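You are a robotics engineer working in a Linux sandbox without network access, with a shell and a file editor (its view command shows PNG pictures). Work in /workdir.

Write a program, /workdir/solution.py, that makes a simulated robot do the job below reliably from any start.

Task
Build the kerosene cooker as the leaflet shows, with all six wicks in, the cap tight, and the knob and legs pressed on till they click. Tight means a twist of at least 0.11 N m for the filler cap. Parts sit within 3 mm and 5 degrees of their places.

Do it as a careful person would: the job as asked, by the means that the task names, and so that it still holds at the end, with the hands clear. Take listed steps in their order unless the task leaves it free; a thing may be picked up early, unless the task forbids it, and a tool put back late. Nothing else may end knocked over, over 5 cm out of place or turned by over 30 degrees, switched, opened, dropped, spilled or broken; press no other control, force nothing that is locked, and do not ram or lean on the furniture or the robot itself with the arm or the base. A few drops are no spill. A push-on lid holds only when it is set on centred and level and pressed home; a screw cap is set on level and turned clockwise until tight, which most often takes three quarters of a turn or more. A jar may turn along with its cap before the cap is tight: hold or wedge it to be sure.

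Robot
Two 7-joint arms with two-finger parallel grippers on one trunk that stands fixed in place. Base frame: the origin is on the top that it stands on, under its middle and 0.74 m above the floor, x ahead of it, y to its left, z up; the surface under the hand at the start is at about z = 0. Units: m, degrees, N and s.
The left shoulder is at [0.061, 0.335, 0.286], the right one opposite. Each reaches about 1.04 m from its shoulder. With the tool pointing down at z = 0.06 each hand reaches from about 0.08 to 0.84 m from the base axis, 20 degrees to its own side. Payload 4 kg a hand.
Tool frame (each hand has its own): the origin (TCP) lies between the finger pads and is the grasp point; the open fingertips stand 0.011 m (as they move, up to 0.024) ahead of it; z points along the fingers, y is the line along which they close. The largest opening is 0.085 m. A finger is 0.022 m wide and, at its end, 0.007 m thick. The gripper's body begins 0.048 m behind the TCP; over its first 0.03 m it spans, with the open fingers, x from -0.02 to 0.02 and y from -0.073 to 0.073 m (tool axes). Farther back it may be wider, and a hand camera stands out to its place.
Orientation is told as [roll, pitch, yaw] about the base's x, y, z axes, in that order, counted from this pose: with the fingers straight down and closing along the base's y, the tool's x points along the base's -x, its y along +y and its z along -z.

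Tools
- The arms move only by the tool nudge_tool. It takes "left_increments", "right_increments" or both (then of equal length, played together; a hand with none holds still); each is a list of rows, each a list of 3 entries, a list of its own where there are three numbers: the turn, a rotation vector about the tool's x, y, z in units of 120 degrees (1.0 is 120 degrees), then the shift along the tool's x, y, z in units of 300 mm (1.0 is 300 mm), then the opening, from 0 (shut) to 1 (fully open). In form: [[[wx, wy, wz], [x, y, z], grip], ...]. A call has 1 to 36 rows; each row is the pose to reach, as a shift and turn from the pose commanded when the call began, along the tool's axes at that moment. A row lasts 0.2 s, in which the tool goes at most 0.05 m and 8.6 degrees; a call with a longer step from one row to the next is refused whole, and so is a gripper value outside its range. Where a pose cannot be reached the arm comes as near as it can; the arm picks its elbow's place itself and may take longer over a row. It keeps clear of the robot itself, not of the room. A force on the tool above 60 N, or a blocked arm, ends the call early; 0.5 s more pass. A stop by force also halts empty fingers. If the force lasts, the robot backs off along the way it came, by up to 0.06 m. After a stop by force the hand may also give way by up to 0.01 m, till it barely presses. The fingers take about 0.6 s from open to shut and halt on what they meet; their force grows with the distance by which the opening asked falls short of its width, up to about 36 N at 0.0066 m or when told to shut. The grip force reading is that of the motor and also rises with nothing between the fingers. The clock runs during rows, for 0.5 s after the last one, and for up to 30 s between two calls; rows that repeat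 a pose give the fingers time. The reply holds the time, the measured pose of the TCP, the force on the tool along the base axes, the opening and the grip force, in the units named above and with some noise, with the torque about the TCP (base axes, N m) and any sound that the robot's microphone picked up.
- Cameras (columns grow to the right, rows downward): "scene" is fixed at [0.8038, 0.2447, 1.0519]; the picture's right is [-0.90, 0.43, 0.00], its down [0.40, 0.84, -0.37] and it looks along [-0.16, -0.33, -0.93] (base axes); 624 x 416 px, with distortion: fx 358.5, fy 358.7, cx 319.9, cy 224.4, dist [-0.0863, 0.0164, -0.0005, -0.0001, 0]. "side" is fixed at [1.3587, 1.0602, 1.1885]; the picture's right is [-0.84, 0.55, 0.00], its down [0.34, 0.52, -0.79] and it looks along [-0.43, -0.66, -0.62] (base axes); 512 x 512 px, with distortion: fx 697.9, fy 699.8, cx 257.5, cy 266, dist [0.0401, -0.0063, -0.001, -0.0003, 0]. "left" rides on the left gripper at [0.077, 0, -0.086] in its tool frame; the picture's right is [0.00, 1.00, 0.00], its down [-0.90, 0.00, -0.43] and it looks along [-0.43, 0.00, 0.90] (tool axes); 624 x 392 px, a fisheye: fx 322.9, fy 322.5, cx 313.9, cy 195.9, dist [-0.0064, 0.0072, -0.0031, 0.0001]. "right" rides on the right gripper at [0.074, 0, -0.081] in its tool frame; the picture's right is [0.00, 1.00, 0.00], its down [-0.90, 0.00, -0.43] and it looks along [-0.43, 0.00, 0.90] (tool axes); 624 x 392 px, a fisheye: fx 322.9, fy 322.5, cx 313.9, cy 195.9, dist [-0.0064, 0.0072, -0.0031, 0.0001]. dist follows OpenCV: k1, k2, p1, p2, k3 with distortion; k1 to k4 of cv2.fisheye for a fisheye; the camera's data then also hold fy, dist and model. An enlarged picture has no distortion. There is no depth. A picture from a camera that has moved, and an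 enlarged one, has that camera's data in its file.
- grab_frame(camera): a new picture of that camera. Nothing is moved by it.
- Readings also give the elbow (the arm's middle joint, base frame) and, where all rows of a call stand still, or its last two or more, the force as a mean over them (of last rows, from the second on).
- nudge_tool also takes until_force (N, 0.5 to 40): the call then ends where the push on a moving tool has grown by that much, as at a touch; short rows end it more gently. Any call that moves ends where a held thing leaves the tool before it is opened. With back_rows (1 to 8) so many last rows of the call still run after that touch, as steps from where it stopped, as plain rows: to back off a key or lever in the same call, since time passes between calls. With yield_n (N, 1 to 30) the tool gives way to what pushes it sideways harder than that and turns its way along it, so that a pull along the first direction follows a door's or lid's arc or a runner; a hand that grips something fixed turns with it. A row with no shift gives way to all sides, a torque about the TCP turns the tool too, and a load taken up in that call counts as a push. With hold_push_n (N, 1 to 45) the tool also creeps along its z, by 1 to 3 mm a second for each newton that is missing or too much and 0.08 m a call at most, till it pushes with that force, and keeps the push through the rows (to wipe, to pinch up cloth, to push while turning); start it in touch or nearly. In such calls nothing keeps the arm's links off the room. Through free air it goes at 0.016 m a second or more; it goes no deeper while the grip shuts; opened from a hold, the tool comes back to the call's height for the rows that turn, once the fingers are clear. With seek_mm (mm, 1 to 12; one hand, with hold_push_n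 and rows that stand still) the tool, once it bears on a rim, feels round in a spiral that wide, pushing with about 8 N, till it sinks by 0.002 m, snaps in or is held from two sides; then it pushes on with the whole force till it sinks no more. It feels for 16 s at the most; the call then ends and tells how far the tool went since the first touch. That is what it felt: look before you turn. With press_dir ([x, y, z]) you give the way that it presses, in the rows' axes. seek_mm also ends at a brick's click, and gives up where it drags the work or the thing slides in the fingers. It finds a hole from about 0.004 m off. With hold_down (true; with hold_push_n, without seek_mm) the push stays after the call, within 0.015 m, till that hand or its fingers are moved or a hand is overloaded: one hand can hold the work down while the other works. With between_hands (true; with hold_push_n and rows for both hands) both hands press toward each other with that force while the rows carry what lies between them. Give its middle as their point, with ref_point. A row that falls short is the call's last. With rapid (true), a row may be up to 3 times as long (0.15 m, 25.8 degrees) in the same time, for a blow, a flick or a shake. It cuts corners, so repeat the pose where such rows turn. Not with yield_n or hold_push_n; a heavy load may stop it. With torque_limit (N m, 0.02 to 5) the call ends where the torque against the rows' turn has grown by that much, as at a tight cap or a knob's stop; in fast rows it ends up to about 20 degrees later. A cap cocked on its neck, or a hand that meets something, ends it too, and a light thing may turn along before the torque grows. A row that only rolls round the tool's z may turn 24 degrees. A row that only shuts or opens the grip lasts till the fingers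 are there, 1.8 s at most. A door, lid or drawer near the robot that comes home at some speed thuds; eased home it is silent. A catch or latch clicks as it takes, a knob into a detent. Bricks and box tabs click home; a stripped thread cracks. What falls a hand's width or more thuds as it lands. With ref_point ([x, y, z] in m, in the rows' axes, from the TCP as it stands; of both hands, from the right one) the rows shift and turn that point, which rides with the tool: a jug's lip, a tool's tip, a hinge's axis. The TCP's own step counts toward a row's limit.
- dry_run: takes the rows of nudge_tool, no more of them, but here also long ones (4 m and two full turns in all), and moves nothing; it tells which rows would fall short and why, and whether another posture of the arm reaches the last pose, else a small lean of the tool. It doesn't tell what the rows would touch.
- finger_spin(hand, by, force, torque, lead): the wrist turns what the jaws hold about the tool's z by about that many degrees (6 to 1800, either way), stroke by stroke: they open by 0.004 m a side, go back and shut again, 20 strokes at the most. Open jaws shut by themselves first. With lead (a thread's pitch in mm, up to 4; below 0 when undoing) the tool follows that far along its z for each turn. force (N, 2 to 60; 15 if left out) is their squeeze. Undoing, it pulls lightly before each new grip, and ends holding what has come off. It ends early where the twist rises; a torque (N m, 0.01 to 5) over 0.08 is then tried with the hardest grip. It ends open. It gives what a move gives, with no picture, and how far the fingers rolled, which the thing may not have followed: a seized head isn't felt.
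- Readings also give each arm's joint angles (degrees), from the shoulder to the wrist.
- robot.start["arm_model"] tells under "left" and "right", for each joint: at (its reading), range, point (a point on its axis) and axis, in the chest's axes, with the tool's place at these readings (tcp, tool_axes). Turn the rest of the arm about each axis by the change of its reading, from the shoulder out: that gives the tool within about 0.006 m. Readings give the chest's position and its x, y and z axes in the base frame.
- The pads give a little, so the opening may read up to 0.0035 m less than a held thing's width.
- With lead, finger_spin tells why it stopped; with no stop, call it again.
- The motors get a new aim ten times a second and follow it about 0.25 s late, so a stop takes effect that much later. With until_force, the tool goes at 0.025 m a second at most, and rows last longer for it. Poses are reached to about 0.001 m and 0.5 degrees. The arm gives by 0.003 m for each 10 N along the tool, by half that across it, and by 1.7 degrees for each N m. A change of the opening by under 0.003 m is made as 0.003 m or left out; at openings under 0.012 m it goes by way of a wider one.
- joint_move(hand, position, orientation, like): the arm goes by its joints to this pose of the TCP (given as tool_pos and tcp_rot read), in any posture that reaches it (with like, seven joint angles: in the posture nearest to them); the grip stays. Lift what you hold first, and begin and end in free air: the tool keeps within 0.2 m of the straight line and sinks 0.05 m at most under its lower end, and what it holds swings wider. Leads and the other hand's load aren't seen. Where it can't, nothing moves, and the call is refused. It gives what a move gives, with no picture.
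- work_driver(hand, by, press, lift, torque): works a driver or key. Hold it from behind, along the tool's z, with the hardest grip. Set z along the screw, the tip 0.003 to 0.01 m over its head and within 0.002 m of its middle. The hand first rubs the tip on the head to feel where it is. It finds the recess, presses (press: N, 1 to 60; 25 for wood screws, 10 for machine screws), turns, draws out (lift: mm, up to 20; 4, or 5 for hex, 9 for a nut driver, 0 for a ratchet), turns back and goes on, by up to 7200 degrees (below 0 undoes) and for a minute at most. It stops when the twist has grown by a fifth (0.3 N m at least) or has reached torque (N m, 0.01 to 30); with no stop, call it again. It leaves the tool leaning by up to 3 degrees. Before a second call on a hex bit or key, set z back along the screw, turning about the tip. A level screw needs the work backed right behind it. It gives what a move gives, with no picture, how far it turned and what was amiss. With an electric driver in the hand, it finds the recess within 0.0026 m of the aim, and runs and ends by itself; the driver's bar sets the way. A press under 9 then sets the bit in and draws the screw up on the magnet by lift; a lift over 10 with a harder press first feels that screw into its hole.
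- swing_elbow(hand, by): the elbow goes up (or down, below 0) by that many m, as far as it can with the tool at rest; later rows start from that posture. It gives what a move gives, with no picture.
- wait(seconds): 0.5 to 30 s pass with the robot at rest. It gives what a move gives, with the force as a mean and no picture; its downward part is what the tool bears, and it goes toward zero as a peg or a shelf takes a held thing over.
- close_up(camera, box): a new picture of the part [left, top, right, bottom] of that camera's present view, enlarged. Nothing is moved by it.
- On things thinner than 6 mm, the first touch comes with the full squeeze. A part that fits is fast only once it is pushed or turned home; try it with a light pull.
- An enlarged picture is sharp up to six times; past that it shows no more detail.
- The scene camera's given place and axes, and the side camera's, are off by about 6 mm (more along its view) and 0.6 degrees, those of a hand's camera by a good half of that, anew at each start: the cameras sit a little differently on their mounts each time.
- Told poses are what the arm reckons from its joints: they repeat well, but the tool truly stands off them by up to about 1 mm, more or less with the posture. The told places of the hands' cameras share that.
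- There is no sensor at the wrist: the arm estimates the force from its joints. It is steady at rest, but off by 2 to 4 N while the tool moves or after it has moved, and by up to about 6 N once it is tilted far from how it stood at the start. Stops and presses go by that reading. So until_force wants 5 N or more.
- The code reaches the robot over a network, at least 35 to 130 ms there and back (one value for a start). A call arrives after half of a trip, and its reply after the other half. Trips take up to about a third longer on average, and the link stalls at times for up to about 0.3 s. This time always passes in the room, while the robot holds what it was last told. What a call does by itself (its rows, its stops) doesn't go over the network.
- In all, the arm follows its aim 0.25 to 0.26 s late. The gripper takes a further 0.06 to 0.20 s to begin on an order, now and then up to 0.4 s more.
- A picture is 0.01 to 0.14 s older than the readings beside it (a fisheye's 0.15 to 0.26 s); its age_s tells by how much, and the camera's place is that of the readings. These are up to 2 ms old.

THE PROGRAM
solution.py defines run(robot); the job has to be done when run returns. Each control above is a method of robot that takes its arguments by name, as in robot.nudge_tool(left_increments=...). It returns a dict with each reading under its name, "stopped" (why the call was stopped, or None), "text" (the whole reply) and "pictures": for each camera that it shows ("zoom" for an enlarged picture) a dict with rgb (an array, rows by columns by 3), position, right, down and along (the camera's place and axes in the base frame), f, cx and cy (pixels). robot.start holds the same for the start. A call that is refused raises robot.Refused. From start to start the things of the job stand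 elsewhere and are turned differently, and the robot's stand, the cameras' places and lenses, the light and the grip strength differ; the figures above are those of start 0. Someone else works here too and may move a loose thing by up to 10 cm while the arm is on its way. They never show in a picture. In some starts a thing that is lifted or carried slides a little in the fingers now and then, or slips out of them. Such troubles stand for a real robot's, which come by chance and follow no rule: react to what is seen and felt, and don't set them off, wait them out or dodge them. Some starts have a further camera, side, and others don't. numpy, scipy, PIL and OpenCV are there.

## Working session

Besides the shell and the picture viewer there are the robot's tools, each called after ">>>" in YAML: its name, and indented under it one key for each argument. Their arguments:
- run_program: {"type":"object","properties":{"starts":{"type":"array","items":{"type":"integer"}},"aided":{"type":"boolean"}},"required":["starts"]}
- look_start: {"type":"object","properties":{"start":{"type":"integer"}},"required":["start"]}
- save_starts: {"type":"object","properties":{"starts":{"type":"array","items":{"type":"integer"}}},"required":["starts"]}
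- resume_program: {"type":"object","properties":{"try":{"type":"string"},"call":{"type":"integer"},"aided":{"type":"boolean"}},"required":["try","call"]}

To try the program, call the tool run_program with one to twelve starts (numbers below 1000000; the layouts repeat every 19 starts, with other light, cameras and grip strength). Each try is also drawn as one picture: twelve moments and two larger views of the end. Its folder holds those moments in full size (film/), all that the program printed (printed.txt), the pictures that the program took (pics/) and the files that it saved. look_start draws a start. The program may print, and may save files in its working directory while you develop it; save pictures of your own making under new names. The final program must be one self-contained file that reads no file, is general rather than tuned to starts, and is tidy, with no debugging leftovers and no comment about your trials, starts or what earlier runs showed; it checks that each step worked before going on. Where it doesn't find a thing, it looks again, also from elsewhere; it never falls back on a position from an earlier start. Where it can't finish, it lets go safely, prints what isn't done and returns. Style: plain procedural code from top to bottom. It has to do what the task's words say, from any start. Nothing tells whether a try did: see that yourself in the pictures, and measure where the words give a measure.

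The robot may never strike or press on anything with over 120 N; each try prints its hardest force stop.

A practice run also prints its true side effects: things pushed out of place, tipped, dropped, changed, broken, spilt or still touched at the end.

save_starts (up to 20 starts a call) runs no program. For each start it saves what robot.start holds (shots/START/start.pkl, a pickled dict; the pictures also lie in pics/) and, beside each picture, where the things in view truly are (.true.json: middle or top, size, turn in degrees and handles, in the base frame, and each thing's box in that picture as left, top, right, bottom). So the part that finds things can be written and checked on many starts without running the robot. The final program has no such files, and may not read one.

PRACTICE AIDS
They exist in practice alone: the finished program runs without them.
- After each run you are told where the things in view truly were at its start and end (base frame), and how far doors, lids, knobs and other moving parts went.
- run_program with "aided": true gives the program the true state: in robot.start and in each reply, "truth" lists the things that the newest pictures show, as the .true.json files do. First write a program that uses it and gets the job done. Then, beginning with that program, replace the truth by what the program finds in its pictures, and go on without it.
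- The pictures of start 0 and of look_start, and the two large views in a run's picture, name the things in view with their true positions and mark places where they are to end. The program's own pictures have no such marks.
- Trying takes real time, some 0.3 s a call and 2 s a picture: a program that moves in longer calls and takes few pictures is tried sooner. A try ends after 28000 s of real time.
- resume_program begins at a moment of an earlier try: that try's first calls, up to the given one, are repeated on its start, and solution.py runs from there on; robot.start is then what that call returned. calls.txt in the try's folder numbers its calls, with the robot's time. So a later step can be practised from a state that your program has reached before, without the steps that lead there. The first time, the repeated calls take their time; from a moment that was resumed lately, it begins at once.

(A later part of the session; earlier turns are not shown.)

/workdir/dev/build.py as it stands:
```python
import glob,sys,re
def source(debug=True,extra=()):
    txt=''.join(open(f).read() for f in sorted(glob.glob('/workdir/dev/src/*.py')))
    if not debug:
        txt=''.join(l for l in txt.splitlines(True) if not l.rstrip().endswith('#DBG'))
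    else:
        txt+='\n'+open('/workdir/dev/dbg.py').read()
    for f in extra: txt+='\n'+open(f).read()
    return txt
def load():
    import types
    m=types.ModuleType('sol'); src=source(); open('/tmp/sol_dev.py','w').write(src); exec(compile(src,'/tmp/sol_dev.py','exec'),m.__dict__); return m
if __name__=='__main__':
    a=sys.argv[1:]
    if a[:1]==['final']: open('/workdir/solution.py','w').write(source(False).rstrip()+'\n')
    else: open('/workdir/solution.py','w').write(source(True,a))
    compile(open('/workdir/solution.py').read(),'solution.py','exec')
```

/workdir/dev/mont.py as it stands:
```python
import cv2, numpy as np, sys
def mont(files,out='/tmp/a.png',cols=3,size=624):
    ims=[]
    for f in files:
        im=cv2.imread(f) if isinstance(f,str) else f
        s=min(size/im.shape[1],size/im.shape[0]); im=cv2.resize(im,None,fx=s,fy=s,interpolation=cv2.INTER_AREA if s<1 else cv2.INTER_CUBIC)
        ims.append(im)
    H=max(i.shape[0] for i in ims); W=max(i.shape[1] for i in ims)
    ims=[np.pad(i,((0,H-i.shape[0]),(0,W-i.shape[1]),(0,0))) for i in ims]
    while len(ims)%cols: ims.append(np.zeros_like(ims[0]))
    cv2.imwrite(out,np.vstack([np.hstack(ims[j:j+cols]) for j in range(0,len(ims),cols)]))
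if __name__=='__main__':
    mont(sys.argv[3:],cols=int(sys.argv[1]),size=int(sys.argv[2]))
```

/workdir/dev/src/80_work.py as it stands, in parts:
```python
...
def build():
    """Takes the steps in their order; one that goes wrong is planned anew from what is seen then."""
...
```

```bash
cd /workdir/runs; show(){ awk -v a=$2 -v b=$3 '{n=substr($1,2)+0} n>=a&&n<=b' $1/notes.txt | grep -v "print:" | sed -E 's/ t[0-9]+ r[0-9]+//; s/ yaw [-0-9.]+//' | cut -c1-135; }; echo 25; show 025_start25 202 278 | head -22; echo 26; show 025_start26 78 232 | head -40
```

```text
25
[202 v59] DROP small sleeve 18 21 [512.2 11.6 113.7] tilt 0.0 hd 113
[205 v59] dropped small sleeve [510.0 10.4 146.4] tilt 0.3 hd -82
[205 v59] again: the small sleeve is not where it was
[210 v61] find small sleeve 0.307 [511.5 11.1 79.5] tilt 0.1 hd -133
[214 v63] examine small sleeve 0.201 0.178 [508.5 12.2 79.4] tilt 0.3 hd -115
[214 v63] find small sleeve 0.307 [511.5 11.1 79.5] tilt 0.1 hd -133
[214 v63] find small sleeve 0.212 [516.1 18.3 79.5] tilt 0.1 hd -143
[218 v65] find small sleeve 0.436 [511.9 12.2 71.3] tilt 2.2 hd 92
[218 v65] find small sleeve 0.221 [426.5 67.7 43.3] tilt 87.4 hd 147
[218 v65] find small sleeve 0.199 [424.9 59.7 41.9] tilt 85.7 hd 151
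[222 v67] find small sleeve 0.385 [275.9 132.2 24.4] tilt 89.9 hd 96
[226 v69] examine small sleeve 0.171 0.335 [298.6 166.2 90.0] tilt 82.9 hd -173
[226 v69] find small sleeve 0.356 [365.2 187.2 23.4] tilt 74.5 hd -180
[230 v71] examine small sleeve 0.152 0.274 [360.8 179.0 25.0] tilt 90.7 hd 180
[230 v71] find small sleeve 0.33 [365.6 171.8 23.4] tilt 74.5 hd -180
[234 v73] examine small sleeve 0.148 0.261 [360.6 174.9 24.7] tilt 90.4 hd 180
[239 v75] find small sleeve 0.418 [354.8 -195.6 75.7] tilt 69.4 hd -177
[243 v77] examine small sleeve 0.128 0.267 [297.7 -210.2 75.3] tilt 85.5 hd 1
[243 v77] find small sleeve 0.264 [306.2 -155.6 24.6] tilt 90.2 hd -89
[247 v79] examine small sleeve 0.217 0.374 [289.8 -223.3 77.9] tilt 80.6 hd 80
[247 v79] find small sleeve 0.254 [525.4 -195.1 33.4] tilt 90.0 hd -9
[251 v81] examine small sleeve 0.013 0.118 [589.0 -182.4 62.8] tilt 87.1 hd -170
26
[78 v21] DROP wick 1 11 13 [557.1 -41.3 105.8] tilt 0.0 hd 129
[81 v21] dropped wick 1 [556.8 -41.1 145.6] tilt 0.1 hd 148
[81 v21] again: the wick 1 is not where it was
[86 v23] find wick 1 0.279 [547.3 -51.1 83.5] tilt 90.0 hd -157
[90 v25] examine wick 1 0.108 0.155 [542.1 -62.9 79.6] tilt 0.1 hd -173
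[90 v25] find wick 1 0.242 [556.5 -69.5 71.5] tilt 90.0 hd 111
[90 v25] find wick 1 0.242 [556.5 -69.5 71.5] tilt 90.0 hd 111
[94 v27] find wick 1 0.454 [530.1 -36.3 71.5] tilt 90.0 hd 35
[98 v29] examine wick 1 0.247 0.383 [528.5 -35.1 71.6] tilt 90.0 hd 31
[98 v29] find wick 1 0.331 [498.5 -77.3 86.7] tilt 14.2 hd 96
[102 v31] examine wick 1 0.111 0.213 [507.5 -65.7 80.4] tilt 13.9 hd 163
[102 v31] find wick 1 0.33 [498.2 -77.3 86.4] tilt 13.8 hd 97
[108 v33] find wick 1 0.458 [362.3 225.6 13.5] tilt 28.6 hd 176
[113 v35] examine wick 1 0.221 0.264 [357.3 230.1 4.0] tilt 90.0 hd -93
[113 v35] find wick 1 0.341 [561.8 -25.0 63.8] tilt 48.3 hd 142
[113 v35] find wick 1 0.326 [708.0 226.8 48.1] tilt 23.9 hd -179
[118 v37] examine wick 1 0.186 0.285 [701.0 218.0 51.0] tilt 10.7 hd -142
[123 v39] find wick 1 0.504 [339.0 -186.5 12.0] tilt 29.8 hd 176
[127 v41] examine wick 1 0.334 0.44 [329.6 -186.0 36.9] tilt 30.0 hd 177
[127 v41] take wick 1 right lean 50 True cost 2.578
[129 v42] second look wick 1 0.364 0.332 [296.7 -174.1 4.0] tilt 90.0 hd -5
[129 v42] again: the wick 1 is not where it was
[133 v44] find wick 1 0.425 [328.7 -185.4 27.5] tilt 30.2 hd 177
[137 v46] examine wick 1 0.193 0.322 [314.3 -175.7 49.9] tilt 30.0 hd 177
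[137 v46] find wick 1 0.417 [321.0 -185.1 41.2] tilt 30.3 hd 177
[141 v48] examine wick 1 0.1 0.247 [337.3 -185.6 12.8] tilt 29.9 hd 177
[141 v48] find wick 1 0.414 [261.6 -181.7 147.6] tilt 30.0 hd 177
[145 v50] examine wick 1 0.193 0.092 [258.0 -180.4 -0.0] tilt 0.0 hd 73
[149 v52] find wick 1 0.478 [149.3 -179.1 4.0] tilt 90.0 hd 87
[153 v54] examine wick 1 0.433 0.353 [150.3 -182.1 4.0] tilt 90.0 hd 87
[157 v56] examine wick 1 0.428 0.343 [150.3 -182.1 4.0] tilt 89.9 hd 87
[157 v56] set aside wick 1 [311.4 -322.2 4.0] tilt 90.0 hd 0
[157 v56] take wick 1 right lean 0 False cost 7.742
[162 v56] again: the arm did not get there
[167 v58] examine wick 1 0.422 0.336 [150.0 -182.5 4.0] tilt 90.0 hd 87
[167 v58] set aside wick 1 [311.1 -322.5 4.0] tilt 90.0 hd 0
[167 v58] take wick 1 right lean 0 False cost 9.767
[172 v58] again: the arm did not get there
[177 v60] examine wick 1 0.428 0.345 [150.0 -182.2 4.0] tilt 90.0 hd 87
[177 v60] set aside wick 1 [311.1 -322.2 4.0] tilt 90.0 hd 0
```

```bash
cd /workdir/dev; cat > vw.py <<'EOF'
import build,sys; globals().update(build.load().__dict__)
from mont import mont
# vw.py COLS SIZE RUN:v ... raw views
ims=[]; cache={}
for a in sys.argv[3:]:
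    r,i=a.split(':'); i=int(i)
    with open('/workdir/runs/025_start%s/views.pkl'%r if len(r)<3 else '/workdir/runs/%s/views.pkl'%r,'rb') as f:
        for _ in range(i+1): d=_pk.load(f)
    im=np.ascontiguousarray(d['rgb'][...,::-1]); cv2.putText(im,a,(5,25),0,.9,(0,0,255),2); ims.append(im)
mont(ims,cols=int(sys.argv[1]),size=int(sys.argv[2]))
EOF
python3 vw.py 4 380 26:22 26:23 26:26 26:27 20:182 20:183 26:173 26:174; grep -h "\] examine" ../runs/025_*/notes.txt | sed -E 's/.*examine ([a-z ]+)( [0-9])? ([-0-9.]+) ([0-9.]+) .*/\1 \3 \4/' | awk '{s=$(NF-1)+$NF; k=$1; if (s>0.6) a[k]=a[k] sprintf(" %.2f",s)} END{for(k in a) print k":"a[k]}' | while read l; do echo "${l%%:*}: $(echo ${l#*:} | tr ' ' '\n' | sort -n | tr '\n' ' ')"; done
```

```text
wick: 0.63 0.66 0.70 0.74 0.75 0.76 0.76 0.76 0.77 0.77 0.77 0.77 0.78 0.79 0.79 0.86 0.94 0.95 1.03 1.06 1.13 1.14 1.18 1.19 1.20 1.21 1.22 1.22 1.23 1.27 1.28 1.29 1.31 1.32 1.32 1.32 1.36 1.45 
cap: 1.25 1.32 1.37 1.39 1.39 1.42 1.56 1.56 1.58 1.62 1.66 1.67 1.67 1.67 1.71 1.72 
small: 0.67 0.67 0.68 0.68 0.68 0.78 0.78 0.79 0.80 0.82 1.23 1.24 1.24 1.36 1.38 1.40 1.52 
leg: 1.09 1.11 1.23 1.28 1.33 1.34 1.35 1.40 1.41 1.45 1.49 1.52 1.60 1.63 1.64 
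spreader: 0.93 0.94 0.98 0.99 0.99 1.02 1.03 1.54 1.58 1.61 1.65 
ring: 0.64 0.92 1.45 1.46 1.64 
shield: 1.72 1.78 1.79 1.81 1.84 1.87 1.87 1.89 1.89 1.90 
wide: 1.44 1.53 1.58 1.62 1.63 1.64 
knob: 1.11 1.28 1.32 1.33 1.36 1.36 1.36 1.52 1.52 1.55 
```

View /tmp/a.png

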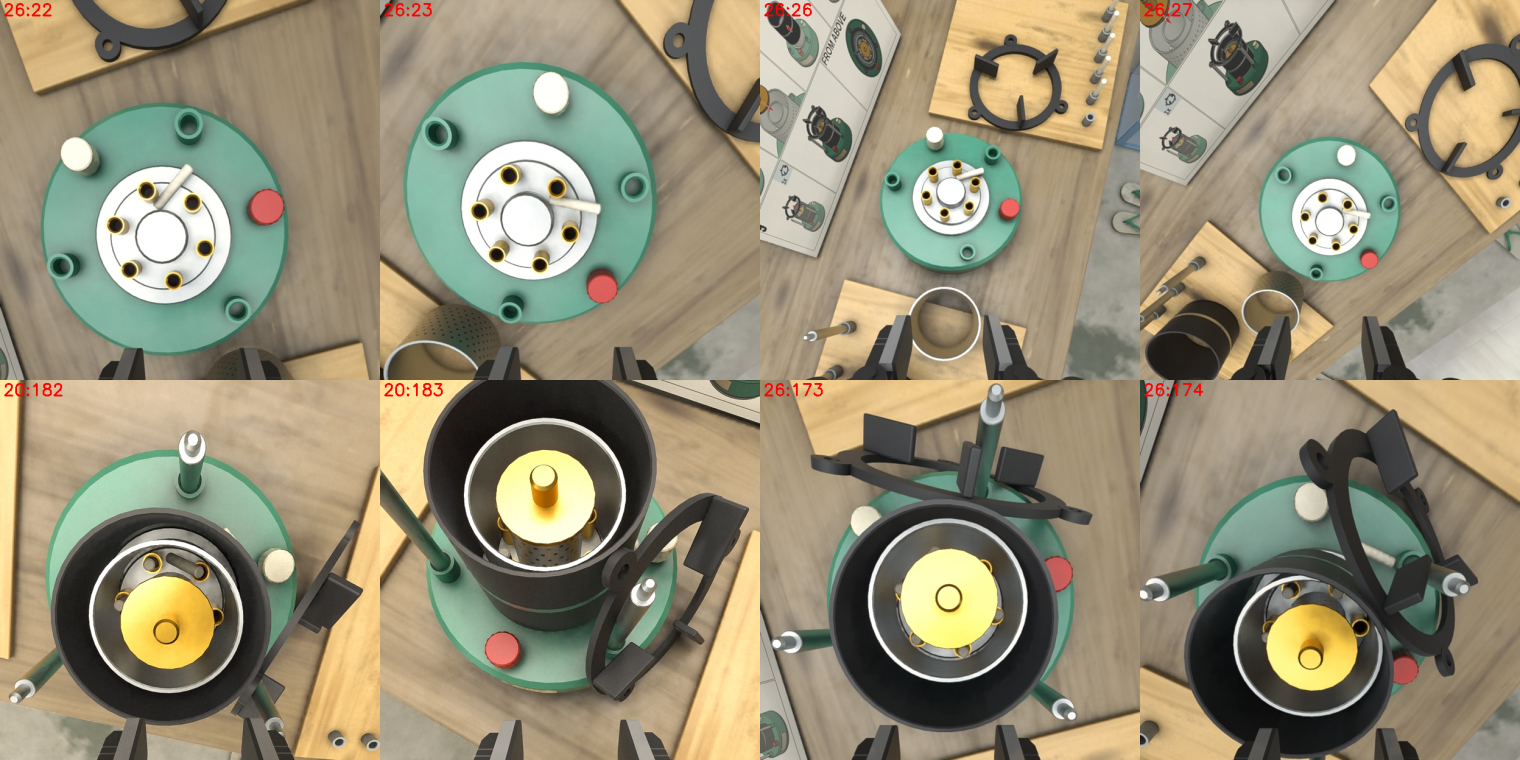

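```bash
cd /workdir; wc -l dev/src/*.py; cat dev/build.py
```

```text
  108 dev/src/10_head.py
  190 dev/src/20_shapes.py
  215 dev/src/30_vision.py
  324 dev/src/40_arms.py
  143 dev/src/50_survey.py
  300 dev/src/60_find.py
  145 dev/src/70_grips.py
  573 dev/src/80_work.py
 1998 total
import glob,sys,re
def source(debug=True,extra=()):
    txt=''.join(open(f).read() for f in sorted(glob.glob('/workdir/dev/src/*.py')))
    if not debug:
        txt=''.join(l for l in txt.splitlines(True) if not l.rstrip().endswith('#DBG'))
    else:
        txt+='\n'+open('/workdir/dev/dbg.py').read()
    for f in extra: txt+='\n'+open(f).read()
    return txt
def load():
    import types
    m=types.ModuleType('sol'); src=source(); open('/tmp/sol_dev.py','w').write(src); exec(compile(src,'/tmp/sol_dev.py','exec'),m.__dict__); return m
if __name__=='__main__':
    a=sys.argv[1:]
    if a[:1]==['final']: open('/workdir/solution.py','w').write(source(False).rstrip()+'\n')
    else: open('/workdir/solution.py','w').write(source(True,a))
    compile(open('/workdir/solution.py').read(),'solution.py','exec')
```

```bash
cd /workdir; cat dev/src/80_work.py
```

```text
# ---------------------------------------------------------------- taking and putting down

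def look_again(hand, name):
    """Measures a thing from just above it, and looks around if it is not as it was."""
    kind, expected = S.things[name]
    middle = middle_of(kind, expected)
    view = photograph(hand, middle, size_of(kind) + 0.015)
    fallen_leg = kind == "leg" and tilt_of(expected) > 20
    T, share = (fit_flat if fallen_leg else refit)(name, kind, expected, [view], 3.0)
    if fallen_leg and share < 0.35:
        lose_sight(name, middle)
    if share < 0.55 and not fallen_leg:
        score, T = settle_on(name, kind, [view], middle, 0.012, 0.0015)
        note("second look", name, share, score, fmt(T))  #DBG
        T, share = refit(name, kind, T, [view], 1.0)
        if score < 0.45 or share < 0.45:
            lose_sight(name, middle)
    if kind == "wick" and T[:3, 2] @ expected[:3, 2] < 0:
        T = end_for_end(kind, T)
    T = keep_spin(kind, expected, right_way_round(kind, T, [view]))
    note("look", name, share, fmt(T), np.round((T - expected)[:3, 3] / MM, 1))  #DBG
    S.things[name] = (kind, T)
    return T


def take(name, plan):
    hand, kind, expected = plan.hand, S.things[name][0], plan.start
    S.things[name] = (kind, expected)
    note("take", name, hand, "lean", plan.grip.lean, plan.grip.mounts, "cost", plan.cost)  #DBG
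    make_way(hand)
    S.opening[hand] = plan.width
    hover = shifted(plan.pick, UP * HOVER)
    travel(hand, hover)
    S.shunned.append(plan.pick)
    if off_pose(hand, hover):
        straighten(hand)
        raise Again("the arm did not get there")
    T = look_again(hand, name)
    if np.linalg.norm((T - expected)[:3, 3]) > 0.005 or turn_between(T, expected) > 6:
        raise Again(f"the {name} lies otherwise than planned")
    pick = T @ inverse(expected) @ plan.pick
    line_to(hand, shifted(pick, UP * min(0.045, SHAPES[kind].height / 2 + 0.012)))
    line_to(hand, pick, 0.004, rest=1, until_force=10)
    if tool_pose(hand)[2, 3] > pick[2, 3] + 0.0025:
        line_to(hand, hover, rest=1)
        raise Again("the fingers met something")
    set_opening(hand, 0)
    note("gripped", width_of(hand) / MM, S.reading[hand + "_finger_force"], np.round((tool_pose(hand) - pick)[:3, 3] / MM, 1))  #DBG
    if not -3.6 * MM < width_of(hand) - plan.grip.thickness < 2.5 * MM or width_of(hand) < 1.2 * MM:
        set_opening(hand, plan.width)
        line_to(hand, hover, rest=1)
        lose_sight(name, middle_of(kind, T))
    in_tool = inverse(tool_pose(hand)) @ T
    in_tool[1, 3] = (inverse(pick) @ T)[1, 3]
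    S.held[hand] = SimpleNamespace(name=name, kind=kind, pose=in_tool, planned=in_tool, width=width_of(hand),
                                   grip=plan.grip, release=plan.grip.release, origin=T, pick=pick)
    rise(hand, 0.03, 0.008)


def carry(hand, goal):
    """Brings the load to a pose in free air."""
    for _ in range(2):
        tool = goal @ inverse(S.held[hand].pose)
        travel(hand, tool)
        if not off_pose(hand, tool):
            return
    raise Again(f"the arm cannot bring the {S.held[hand].name} to its place")


def measure_load(hand):
    """Finds how the load really sits in the fingers; it may have slid or swung. A wick is judged by its
    ends, as its sides run along the pads. Returns how clearly the load shows."""
    held = S.held[hand]
    view = photograph(hand, middle_of(held.kind, tool_pose(hand) @ held.pose), size_of(held.kind) + 0.012)
    check_load(hand)
    look, hiding = "wick ends" if held.kind == "wick" else held.kind, others_than()
    expected, pads = view.tool @ held.pose, view.tool @ pose(UP * 0.015)

    def slipped(T, swing, aside=0, out=0):
        return pads @ pose((aside * MM, 0, out * MM)) @ turn_y(swing) @ inverse(pads) @ T

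    def merit(found):
        slid = np.linalg.norm(apply(inverse(found[0]), pads[:3, 3]) - apply(inverse(expected), pads[:3, 3]))
        loose = not between_pads(held.kind, inverse(view.tool) @ found[0], view.width)
        return found[1] - 0.006 * slid / MM - 0.001 * turn_between(found[0], expected) - loose

    def best_fit(starts, spread, coarse):
        return max((fit(look, start, [view], spread, pads, hiding, coarse * MM) for start in starts), key=merit)

    T, share = best_fit([expected], (0.8, 0.5, 0.4, 0.5, 0.8, 0.5), 0.8)
    loose = best_fit([expected], (2.5, 0.5, 3, 1, 5, 1), 1.6)
    if min(share, loose[1]) < 0.62:
        swung = [slipped(expected, swing) for swing in range(-66, 67, 6)]
        slides = grid((0, 0.008), 0.014, 0.001)[:, [0, 2, 1]] @ pads[:3, :3].T
        slid = [best_matches(look, [view], [start], slides, 0.002)[0][1] for start in swung]
        loose = best_fit(swung + slid + [slipped(expected, 0, 0, out) for out in (-4, 4, 8, 12)],
                         (2.5, 0.5, 3, 1, 5, 1), 1.6)
        loose = best_fit([slipped(loose[0], *(2 * np.array(way) - 2)) for way in np.ndindex(3, 3, 3)],
                         (1.5, 0.5, 1.5, 1, 2, 1), 0.8)
    note("load", share, np.round((inverse(view.tool) @ T - held.pose)[:3, 3] / MM, 1), turn_between(T, expected), "loose", loose[1], np.round((inverse(view.tool) @ loose[0] - held.pose)[:3, 3] / MM, 1), turn_between(loose[0], expected))  #DBG
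    if merit(loose) > share + 0.03:
        T, share = loose
    if share > 0.35:
        held.pose = inverse(view.tool) @ keep_spin(held.kind, expected, T)
    return share


def let_go(hand):
    held = S.held.pop(hand)
    S.things[held.name] = (held.kind, tool_pose(hand) @ held.pose)
    set_opening(hand, held.release)
    rise(hand, HOVER, rest=1)


def load_pose(hand):
    return tool_pose(hand) @ S.held[hand].pose


def height_over(hand, goal):
    return (load_pose(hand) - goal)[2, 3]


def lower(hand, goal, force, deeper):
    """Lowers the load to a pose, slowly at the end, and stops where it bears on something."""
    tool = goal @ inverse(S.held[hand].pose)
    start, end = tool_pose(hand), shifted(tool, -UP * deeper)
    near = shifted(tool, UP * min(0.024, start[2, 3] - tool[2, 3]))
    play(hand, between(start, near, 0.004) + between(near, end, 0.002) + [end], until_force=force)
    note("lowered", np.round((load_pose(hand) - goal)[:3, 3] / MM, 1), *last(hand))  #DBG


def free_spots(name, near):
    """Level places on the boards and the table with room around them, the handiest first."""
    kind, cloud = S.things[name][0], obstacles([name])
    corners = [apply(T, SHAPES["board"].lines[:, :3]) for other, T in S.things.values() if other == "board"]
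    table = cv2.convexHull(np.vstack(corners + list(S.shoulder.values()))[:, :2].astype(np.float32))
    size, spots = size_of(kind), grid(near, 0.44, 0.02)
    inside = np.array([cv2.pointPolygonTest(table, tuple(spot[:2]), True) for spot in spots]) - size
    spots[:, 2] = floor_under(spots, size + 0.008)
    level = (spots[:, 2] == floor_under(spots, -size - 0.008)) & (spots[:, 2] <= BOARD_TOP)
    away = np.linalg.norm(spots[:, :2] - near[:2], axis=1)
    sound = level & ((inside > 0.02) | (away < MM))
    spots, cloud = spots[sound], cloud[cloud[:, 2] > BOARD_TOP + 0.002][::2]
    gaps = np.linalg.norm(spots[:, None, :2] - cloud[:, :2], axis=2)
    room = gaps.min(axis=1) - size
    headroom = (gaps - 0.6 * cloud[:, 2]).min(axis=1)
    merit = np.minimum(room, 0.06) + 0.5 * np.minimum(headroom, 0.08) - 0.12 * away[sound]
    chosen = []
    for k in np.argsort(-merit):
        if room[k] > 0.012 and all(np.linalg.norm(spots[k] - other) > 0.06 for other in chosen):
            chosen.append(spots[k])
    return chosen[:8]


def has_shifted(held):
    """Whether the load sits so differently in the fingers that its way must be planned anew."""
    return np.linalg.norm((held.pose - held.planned)[:3, 3]) > 0.005 or turn_between(held.pose, held.planned) > 6


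def handiest(hand, goals, above, watch=None):
    """Of several poses for the load, the one that the hand can best bring it to as it now sits."""
    held, now = S.held[hand], joints_of(hand)
    options = usable(hand, [goal @ inverse(held.pose) for goal in goals], held.release, obstacles(), above, watch)
    if not options:
        raise Again(f"the {held.name} cannot be set down as it sits in the fingers")
    held.planned = held.pose
    return min(options, key=lambda option: option[0] + np.abs(option[2] - now).max() / 200)[1] @ held.pose


def put_down(hand, goal):
    held = S.held[hand]
    middle = pose(middle_of(held.kind, goal))
    above = max(lift_needed(goal, box_around(held.kind), obstacles(), 0.0), 0) + 0.02
    for _ in range(3):
        if has_shifted(held):
            goal = handiest(hand, [middle @ turn_z(a) @ inverse(middle) @ goal for a in range(0, 360, 15)], above)
        carry(hand, shifted(goal, UP * above))
        measure_load(hand)
        if not has_shifted(held):
            break
    goal = keep_spin(held.kind, load_pose(hand), goal)
    line_to(hand, shifted(goal, UP * (above - 0.008)) @ inverse(held.pose), 0.008)
    for _ in range(2):
        lower(hand, goal, 8, 0.3 * MM)
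        if height_over(hand, goal) < 0.003:
            break
    let_go(hand)
    S.things[held.name] = (held.kind, goal)


def put_back_loads():
    """Frees the hands by setting what they hold down where it was taken from, if need be just as it hangs."""
    for hand, held in list(S.held.items()):
        with suppress(Again, Trouble, S.robot.Refused):
            put_down(hand, held.origin)
        with suppress(Again, Trouble, S.robot.Refused):
            if hand in S.held:
                travel(hand, shifted(held.pick, UP * HOVER))
        with suppress(Again):
            if hand in S.held:
                line_to(hand, shifted(tool_pose(hand), -UP * (tool_pose(hand) - held.pick)[2, 3]), until_force=8)
                let_go(hand)


def set_aside(name, plan_onward):
    """Stands a thing up on a free spot from which it can be taken to its place. One that is upside
    down or hemmed in is first laid on its side, or just moved to where there is room."""
    kind, T = S.things[name]
    form, spots = SHAPES[kind], free_spots(name, middle_of(kind, T))
    on_side = [shifted(stance_at(kind, toward, 90), UP * form.radius) for toward in range(0, 360, 30)]
    ladder = ([[np.eye(4)]] * (form.radius > 0.01) + [on_side] * (kind in CAN_LIE)
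              + [[end_for_end(kind, np.eye(4))]] * (kind in CAN_FLIP))

    def plan_to(start, stances, spot):
        goals = [shifted(stance, spot) @ turn_z(a) for stance in stances for a in range(0, 360, 15)]
        return plan_move(name, start, goals, GRIPS[kind], 0.04)

    for rung, stances in enumerate(ladder):
        plans = []
        for spot in spots if tilt_of(stances[0]) > tilt_of(T) - 125 else ():
            if len(plans) == 3 or not plan_to(T, stances, spot):
                continue
            onward = [(plan_to(shifted(stance, spot), ladder[rung - 1], spot) if rung
                       else plan_onward(shifted(stance, spot)), stance) for stance in stances]
            for second, stance in sorted((way for way in onward if way[0]), key=lambda way: way[0].cost):
                first = plan_to(T, [stance], spot)
                if first:
                    plans.append((first.cost + second.cost + 0.15 * len(plans), first))
                    break
        if plans:
            plan = min(plans, key=lambda choice: choice[0])[1]
            note("set aside", name, fmt(plan.goal))  #DBG
            take(name, plan)
            put_down(plan.hand, plan.goal)
            return
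    raise Trouble(f"there is no way to grip the {name}")


# ---------------------------------------------------------------- building

def step(name, kind, at, seat, entry):
    """A part goes at (x, y) on the tank, with its foot at the height seat; it engages below entry."""
    return SimpleNamespace(name=name, kind=kind, seat=pose(np.array([*at, seat]) * MM), depth=(entry - seat) * MM)


STEPS = ([step("knob", "knob", SPINDLE, 61, 73), step("cap", "cap", NECK, 57.5, 67)]
         + [step(f"wick {k + 1}", "wick", at, 67, 87) for k, at in enumerate(TUBES)]
         + [step("small sleeve", "small sleeve", (0, 0), 67, 79), step("wide sleeve", "wide sleeve", (0, 0), 61, 67),
            step("spreader", "spreader", (0, 0), 125, 132), step("shield", "shield", (0, 0), 55, 61)]
         + [step(f"leg {k + 1}", "leg", at, 55, 71) for k, at in enumerate(SOCKETS)]
         + [step("ring", "ring", (0, 0), 163, 176)])
LEFT_TO_GO = {"knob": 0.0075, "cap": 0.0062, "leg": 0.009, "wick": 0.012, "small sleeve": 0.006, "ring": 0.006}


def seat_of(job):
    return S.things["tank"][1] @ job.seat


def move_tank(T):
    """Notes the tank's new pose, and with it that of all that is on it."""
    change = pose(T[:3, 3]) @ turn_z(heading(T[:3, 0])) @ inverse(S.things["tank"][1])
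    for name in ["tank"] + S.done:
        S.things[name] = (S.things[name][0], change @ S.things[name][1])


def measure_place(hand, job):
    """Measures the tank afresh around a part's place. Returns how far that place has moved."""
    held, tank, seat = S.held.get(hand), S.things["tank"][1], seat_of(job)
    point = apply(tank, (*job.seat[:2, 3] * 0.7, 0.065))
    view = photograph(hand, point, 0.075 if SHAPES[job.kind].radius < 0.015 and job.kind != "leg" else 0.11)
    hiding = others_than("tank") + ([(held.kind, view.tool @ held.pose)] if held else [])
    T, share = fit("tank", tank, [view], (1.5, 1.5, 0.4, 0.05, 0.05, 0.5), pose(point), hiding, coarse=1.2 * MM)
    note("tank", share, fmt(T), np.round((T - tank)[:3, 3] / MM, 1))  #DBG
    if share < 0.5:
        T = find_tank(hand)
    move_tank(T)
    return np.linalg.norm((seat_of(job) - seat)[:3, 3])


def find_tank(hand):
    """Looks for the tank from higher up, where it has been moved."""
    tank, held = S.things["tank"][1], S.held.get(hand)
    view = look_at(hand, apply(tank, UP * 0.06), 0.2, 0.36, off_axis=-8 if held else 12)
    rough = best_matches("tank", [view], [pose(turn=tank[:3, :3]) @ turn_z(a) for a in range(-45, 46, 3)],
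                         grid(tank[:2, 3], 0.12, 0.003), 0.003)[0][1]
    T, share = fit("tank", rough, [view], (4, 4, 0.4, 0.05, 0.05, 3), coarse=1.6 * MM)
    note("find tank", share, fmt(T))  #DBG
    return T if share > 0.3 else tank


def hover_height(job):
    return max(lift_needed(seat_of(job), box_around(job.kind), obstacles([job.name]), 0.0), job.depth) + 0.018


def mouth_of(job):
    """The mouth of a leg's socket, which the shield may hide from the hand's camera."""
    return seat_of(job)[:3, 3] + UP * (job.depth + 0.002) if job.kind == "leg" else None


def plan_mount(job, T):
    steepest = {"cap": 0, "knob": 30}.get(job.kind, 90)
    grips = [grip for grip in GRIPS[job.kind] if grip.mounts and abs(grip.lean) <= steepest]
    goals = [seat_of(job) @ spin for spin in spins_of(job.kind)]
    return plan_move(job.name, T, goals, grips, hover_height(job), mouth_of(job))


def feel_in(hand):
    """Lets the load bear lightly on what is just under it and feel round until it sinks in."""
    tool = tool_pose(hand)
    play(hand, [tool] * 2, hold_push_n=5, seek_mm=4, press_dir=(-tool[2, :3]).tolist())
    note("felt", np.round((load_pose(hand) - seat_of(next(j for j in STEPS if j.name == S.held[hand].name)))[:3, 3] / MM, 1), *last(hand))  #DBG


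def line_up(hand, job, goal, above):
    """Brings the load over its place and measures both, till neither has moved much. Returns the place."""
    held, moved = S.held[hand], 0
    for _ in range(5):
        if has_shifted(held) or moved > 0.02:
            goal = handiest(hand, [seat_of(job) @ spin for spin in spins_of(job.kind)], above, mouth_of(job))
        hover = shifted(keep_spin(job.kind, goal, seat_of(job)), UP * above)
        carry(hand, hover)
        moved = measure_place(hand, job)
        if moved < 0.008 and not off_pose(hand, hover @ inverse(held.pose)):
            if measure_load(hand) < 0.35:
                break
            if not has_shifted(held):
                return keep_spin(job.kind, goal, seat_of(job))
    raise Again(f"the {job.name} cannot be lined up with its place")


def insert(hand, job, goal):
    """Lowers the load into its place. The knob and the cap fit so closely that they are felt in, as is
    any other part that lands on a rim."""
    held, above, left_to_go = S.held[hand], hover_height(job), LEFT_TO_GO.get(job.kind, 0.0035)
    for attempt in range(4):
        goal = line_up(hand, job, goal, above)
        line_to(hand, shifted(goal, UP * (above - 0.009)) @ inverse(held.pose), 0.006)
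        if job.kind in ("knob", "cap"):
            if above > job.depth + 0.02:
                lower(hand, shifted(goal, UP * (job.depth + 0.006)), 10, 0)
            if height_over(hand, goal) < job.depth + 0.013:
                line_to(hand, shifted(goal, UP * (job.depth + 0.003)) @ inverse(held.pose), 0.003, rest=1)
                feel_in(hand)
        else:
            lower(hand, goal, 10, 1.5 * MM)
            if left_to_go <= height_over(hand, goal) < job.depth + (0.003 if attempt else -0.001):
                feel_in(hand)
        if height_over(hand, goal) < left_to_go and np.linalg.norm((load_pose(hand) - goal)[:2, 3]) < 0.01:
            return
        S.upset = True
        rise(hand, above - height_over(hand, goal), 0.006, rest=1)
    raise Again(f"the {job.name} does not go into its place")


def press_home(hand, job):
    """Presses a knob or leg down in the grip; it may slide in the fingers before it clicks."""
    end = shifted(tool_pose(hand), -UP * (height_over(hand, seat_of(job)) + 0.006))
    line_to(hand, end, 0.001, rest=2, until_force=22)
    note("press", np.round((load_pose(hand) - seat_of(job))[:3, 3] / MM, 1), *last(hand))  #DBG


def push_on(job):
    """Presses a knob or leg down with the shut fingertips. Returns the hand that did it."""
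    top = seat_of(job) @ pose(UP * SHAPES[job.kind].height)
    cloud, choices = obstacles([job.name]), []
    for hand in HANDS:
        for lean in (0, 15, -15, 28, -28):
            tips = pose((0, 3.5 * MM * (job.kind == "leg"), 0)) @ turn_y(lean) @ DOWN @ pose(
                (9.5 * MM * -np.sign(lean), 0, -finger_tip(0)))
            tools = [top @ spin @ tips for spin in spins_of(job.kind)]
            choices += [(cost + abs(lean) / 8 + np.abs(joints - joints_of(hand)).max() / 200, hand, T)
                        for cost, T, joints in usable(hand, tools, 0, cloud, 0.03)]
    if not choices:
        raise Trouble(f"no hand can press the {job.name}")
    _, hand, T = min(choices, key=lambda choice: choice[0])
    make_way(hand)
    S.opening[hand] = 0
    travel(hand, shifted(T, UP * 0.03))
    line_to(hand, shifted(T, UP * 0.012))
    clicks = S.clicks
    for force in (25, 38):
        line_to(hand, shifted(T, -UP * 0.014), 0.0015, rest=2, until_force=force)
        note("push", np.round((tool_pose(hand) - T)[:3, 3] / MM, 1), *last(hand))  #DBG
        if S.clicks > clicks:
            break
    line_to(hand, shifted(T, UP * 0.03))
    S.opening[hand] = 0.04
    rise(hand, 0.025, rest=2)
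    return hand


def measure_seated(hand, job):
    """Looks at a part in its place. Returns its pose there and how clearly it shows."""
    kind = job.kind
    seat = keep_spin(kind, S.things[job.name][1], seat_of(job))
    view = photograph(hand, middle_of(kind, seat), size_of(kind) + 0.02)
    slack = (0.25, 0.25, 2, 0.5, 0.5, 1) if SHAPES[kind].radius < 0.015 else (0.6, 0.6, 2, 1, 1, 1)
    T, share = max((fit(kind, shifted(seat, UP * up), [view], slack, seat, others_than(job.name), coarse=1.2 * MM)
                    for up in (0, job.depth / 2)), key=lambda found: found[1])
    note("seat", job.name, share, np.round((T - seat)[:3, 3] / MM, 1), tilt_of(T))  #DBG
    return T, share


def square_up(hand):
    """Takes the cap anew on its neck, with the tool upright and right over it."""
    held = S.held[hand]
    cap = keep_spin("cap", load_pose(hand), pose(load_pose(hand)[:3, 3]))
    tool = keep_spin("cap", tool_pose(hand), cap @ held.grip.tool)
    if off_pose(hand, tool) or np.linalg.norm((tool_pose(hand) - tool)[:2, 3]) > 0.002:
        set_opening(hand, held.release + 0.004)
        line_to(hand, shifted(tool, UP * 0.006), 0.004)
        line_to(hand, tool, 0.002, rest=1)
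        set_opening(hand, 0)
        held.pose = inverse(tool_pose(hand)) @ cap


def screw_on(hand):
    """Turns the cap till the wrist feels it tight. One that binds long before the thread's end sits
    askew, and is undone to be set on anew."""
    square_up(hand)
    turned = 0
    for _ in range(8):
        reply = command("finger_spin", hand=hand, by=max(800 - turned, 150), torque=0.2, lead=2.0)
        rolled = abs(reply.get("fingers rolled", 0))
        turned, tight = turned + rolled, "twist" in str(reply["stopped"]) and rolled < 15
        note("spin", reply["stopped"], turned, reply.get("heard", ""), np.round((load_pose(hand) - seat_of(STEPS[1]))[:3, 3] / MM, 1))  #DBG
        if tight or turned > 1500:
            break
    if tight and turned > 560:
        S.held[hand].release = width_of(hand)
        return
    command("finger_spin", hand=hand, by=-min(turned + 180, 900), force=40, lead=-2.0)
    set_opening(hand, 0)
    line_to(hand, shifted(tool_pose(hand), UP * 0.02), 0.002, until_force=6)
    raise Again("the cap did not screw on")


def check_seat(hand, job):
    """Looks whether a part sits in its place, from a second side if in doubt; otherwise notes where it is."""
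    seat, slim = seat_of(job), SHAPES[job.kind].radius < 0.015
    for second in (False, True):
        if second:
            aside = polar(0.1, heading(tool_pose(hand)[:3, 0]) + 90)
            travel(hand, look_pose(hand, middle_of(job.kind, seat), size_of(job.kind) + 0.2, aside=aside))
            measure_place(hand, job)
        T, share = measure_seated(hand, job)
        off = (T - seat_of(job))[:3, 3]
        if share > 0.45 and tilt_of(T) < (5 if slim else 2.5) and off[2] < (0.004 if slim else 0.0028):
            S.things[job.name] = (job.kind, keep_spin(job.kind, T, seat_of(job)))
            return
    if share < 0.45:
        lose_sight(job.name, middle_of(job.kind, seat))
    S.things[job.name] = (job.kind, T)
    raise Again(f"the {job.name} does not sit right")


def review():
    """After a mishap at the tank, looks whether the loose parts on it still sit in their places."""
    tank = S.things["tank"][1][:3, 3]
    hand = nearest_hand(tank)
    for job in STEPS:
        covered = job.name == "small sleeve" and "spreader" in S.done
        if job.name in S.done and SHAPES[job.kind].radius > 0.015 and not covered:
            make_way(hand)
            travel(hand, look_pose(hand, tank + UP * 0.12, 0.25))
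            measure_place(hand, job)
            S.done.remove(job.name)
            check_seat(hand, job)
            S.done.append(job.name)
    S.upset = False


def in_place(job):
    """Whether a loose part, such as one that has slipped, has come to rest just where it belongs."""
    T = S.things[job.name][1]
    seat = keep_spin(job.kind, T, seat_of(job))
    ends = (T, end_for_end("wick", T)) if job.kind == "wick" else (T,)
    return (job.kind not in ("cap", "knob", "leg")
            and np.linalg.norm(middle_of(job.kind, T) - middle_of(job.kind, seat)) < 0.0025
            and any((turn_between(end, seat) if job.kind == "ring" else tilt_of(end)) < 3 for end in ends))


def mount(job):
    if job.name not in S.things:
        find(job.name, job.kind)
    if S.upset:
        review()
    if in_place(job):
        S.things[job.name] = (job.kind, seat_of(job))
        return
    plan = plan_mount(job, S.things[job.name][1])
    if plan is None and examine(job.name, job.kind, middle_of(*S.things[job.name])):
        plan = plan_mount(job, S.things[job.name][1])
    if plan is None:
        set_aside(job.name, lambda T: plan_mount(job, T))
        raise Again(f"the {job.name} has been set down for a new grip")
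    hand = plan.hand
    take(job.name, plan)
    clicks = S.clicks
    insert(hand, job, plan.goal)
    if job.kind == "cap":
        screw_on(hand)
    if job.kind in ("knob", "leg") and S.clicks == clicks:
        press_home(hand, job)
    let_go(hand)
    if job.kind in ("knob", "leg") and S.clicks == clicks:
        hand = push_on(job)
    measure_seated(hand, job) if job.kind in ("knob", "leg", "cap") else 0  #DBG
    if job.kind == "cap" or job.kind in ("knob", "leg") and S.clicks > clicks:
        S.things[job.name] = (job.kind, seat_of(job))
    else:
        check_seat(hand, job)
    if job.kind in ("knob", "leg") and S.clicks == clicks:
        print(f"the {job.name} is in its place, but was not heard to click")


def build():
    """Takes the steps in their order; one that goes wrong is planned anew from what is seen then."""
    tries = dict.fromkeys((job.name for job in STEPS), 0)
    while len(S.done) < len(STEPS):
        job = next(job for job in STEPS if job.name not in S.done)
        tries[job.name] += 1
        if tries[job.name] > 10:
            raise Trouble(f"the {job.name} could not be fitted")
        try:
            mount(job)
            S.done.append(job.name)
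            S.shunned.clear()
        except (Again, S.robot.Refused) as reason:
            print(reason)
            note("again:", reason)  #DBG
            put_back_loads()


def survey():
    """Finds all the things, starting from the scene camera's view or else from that of a hand."""
    for camera in ("scene",) + HANDS:
        try:
            find_layout(camera)
            views = []
            for hand in HANDS[::-1]:
                calibrate(hand, yaw_known=bool(views))
                views += survey_views(hand, S.things[hand + " board"][1][:3, 3])
                survey_board(hand, views[-2:])
            rough = S.things["leaflet"][1]
            T, share = fit("leaflet", rough, views, (10, 10, 0.1, 0.1, 0.1, 1.5), pose(rough[:3, 3]), coarse=5 * MM)
            note("leaflet", share, fmt(inverse(rough) @ T))  #DBG
            S.things["leaflet"] = ("leaflet", T if share > 0.4 else rough)
            return
        except (Again, Trouble) as reason:
            if S.bumps > 2:
                raise
            print(reason)
    raise Trouble("the work was not found")


def run(robot):
    set_up(robot)
    try:
        survey()
        build()
        print("the cooker is built")
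    except (Again, Trouble, robot.Refused) as reason:
        print(f"stopped: {reason}; not done:", ", ".join(job.name for job in STEPS if job.name not in S.done))
        note("stopped:", reason)  #DBG
        put_back_loads()
    for hand in HANDS:
        try:
            go_home(hand)
        except (Again, Trouble, robot.Refused) as reason:
            print(reason)
    note("end", len(S.done))  #DBG
```

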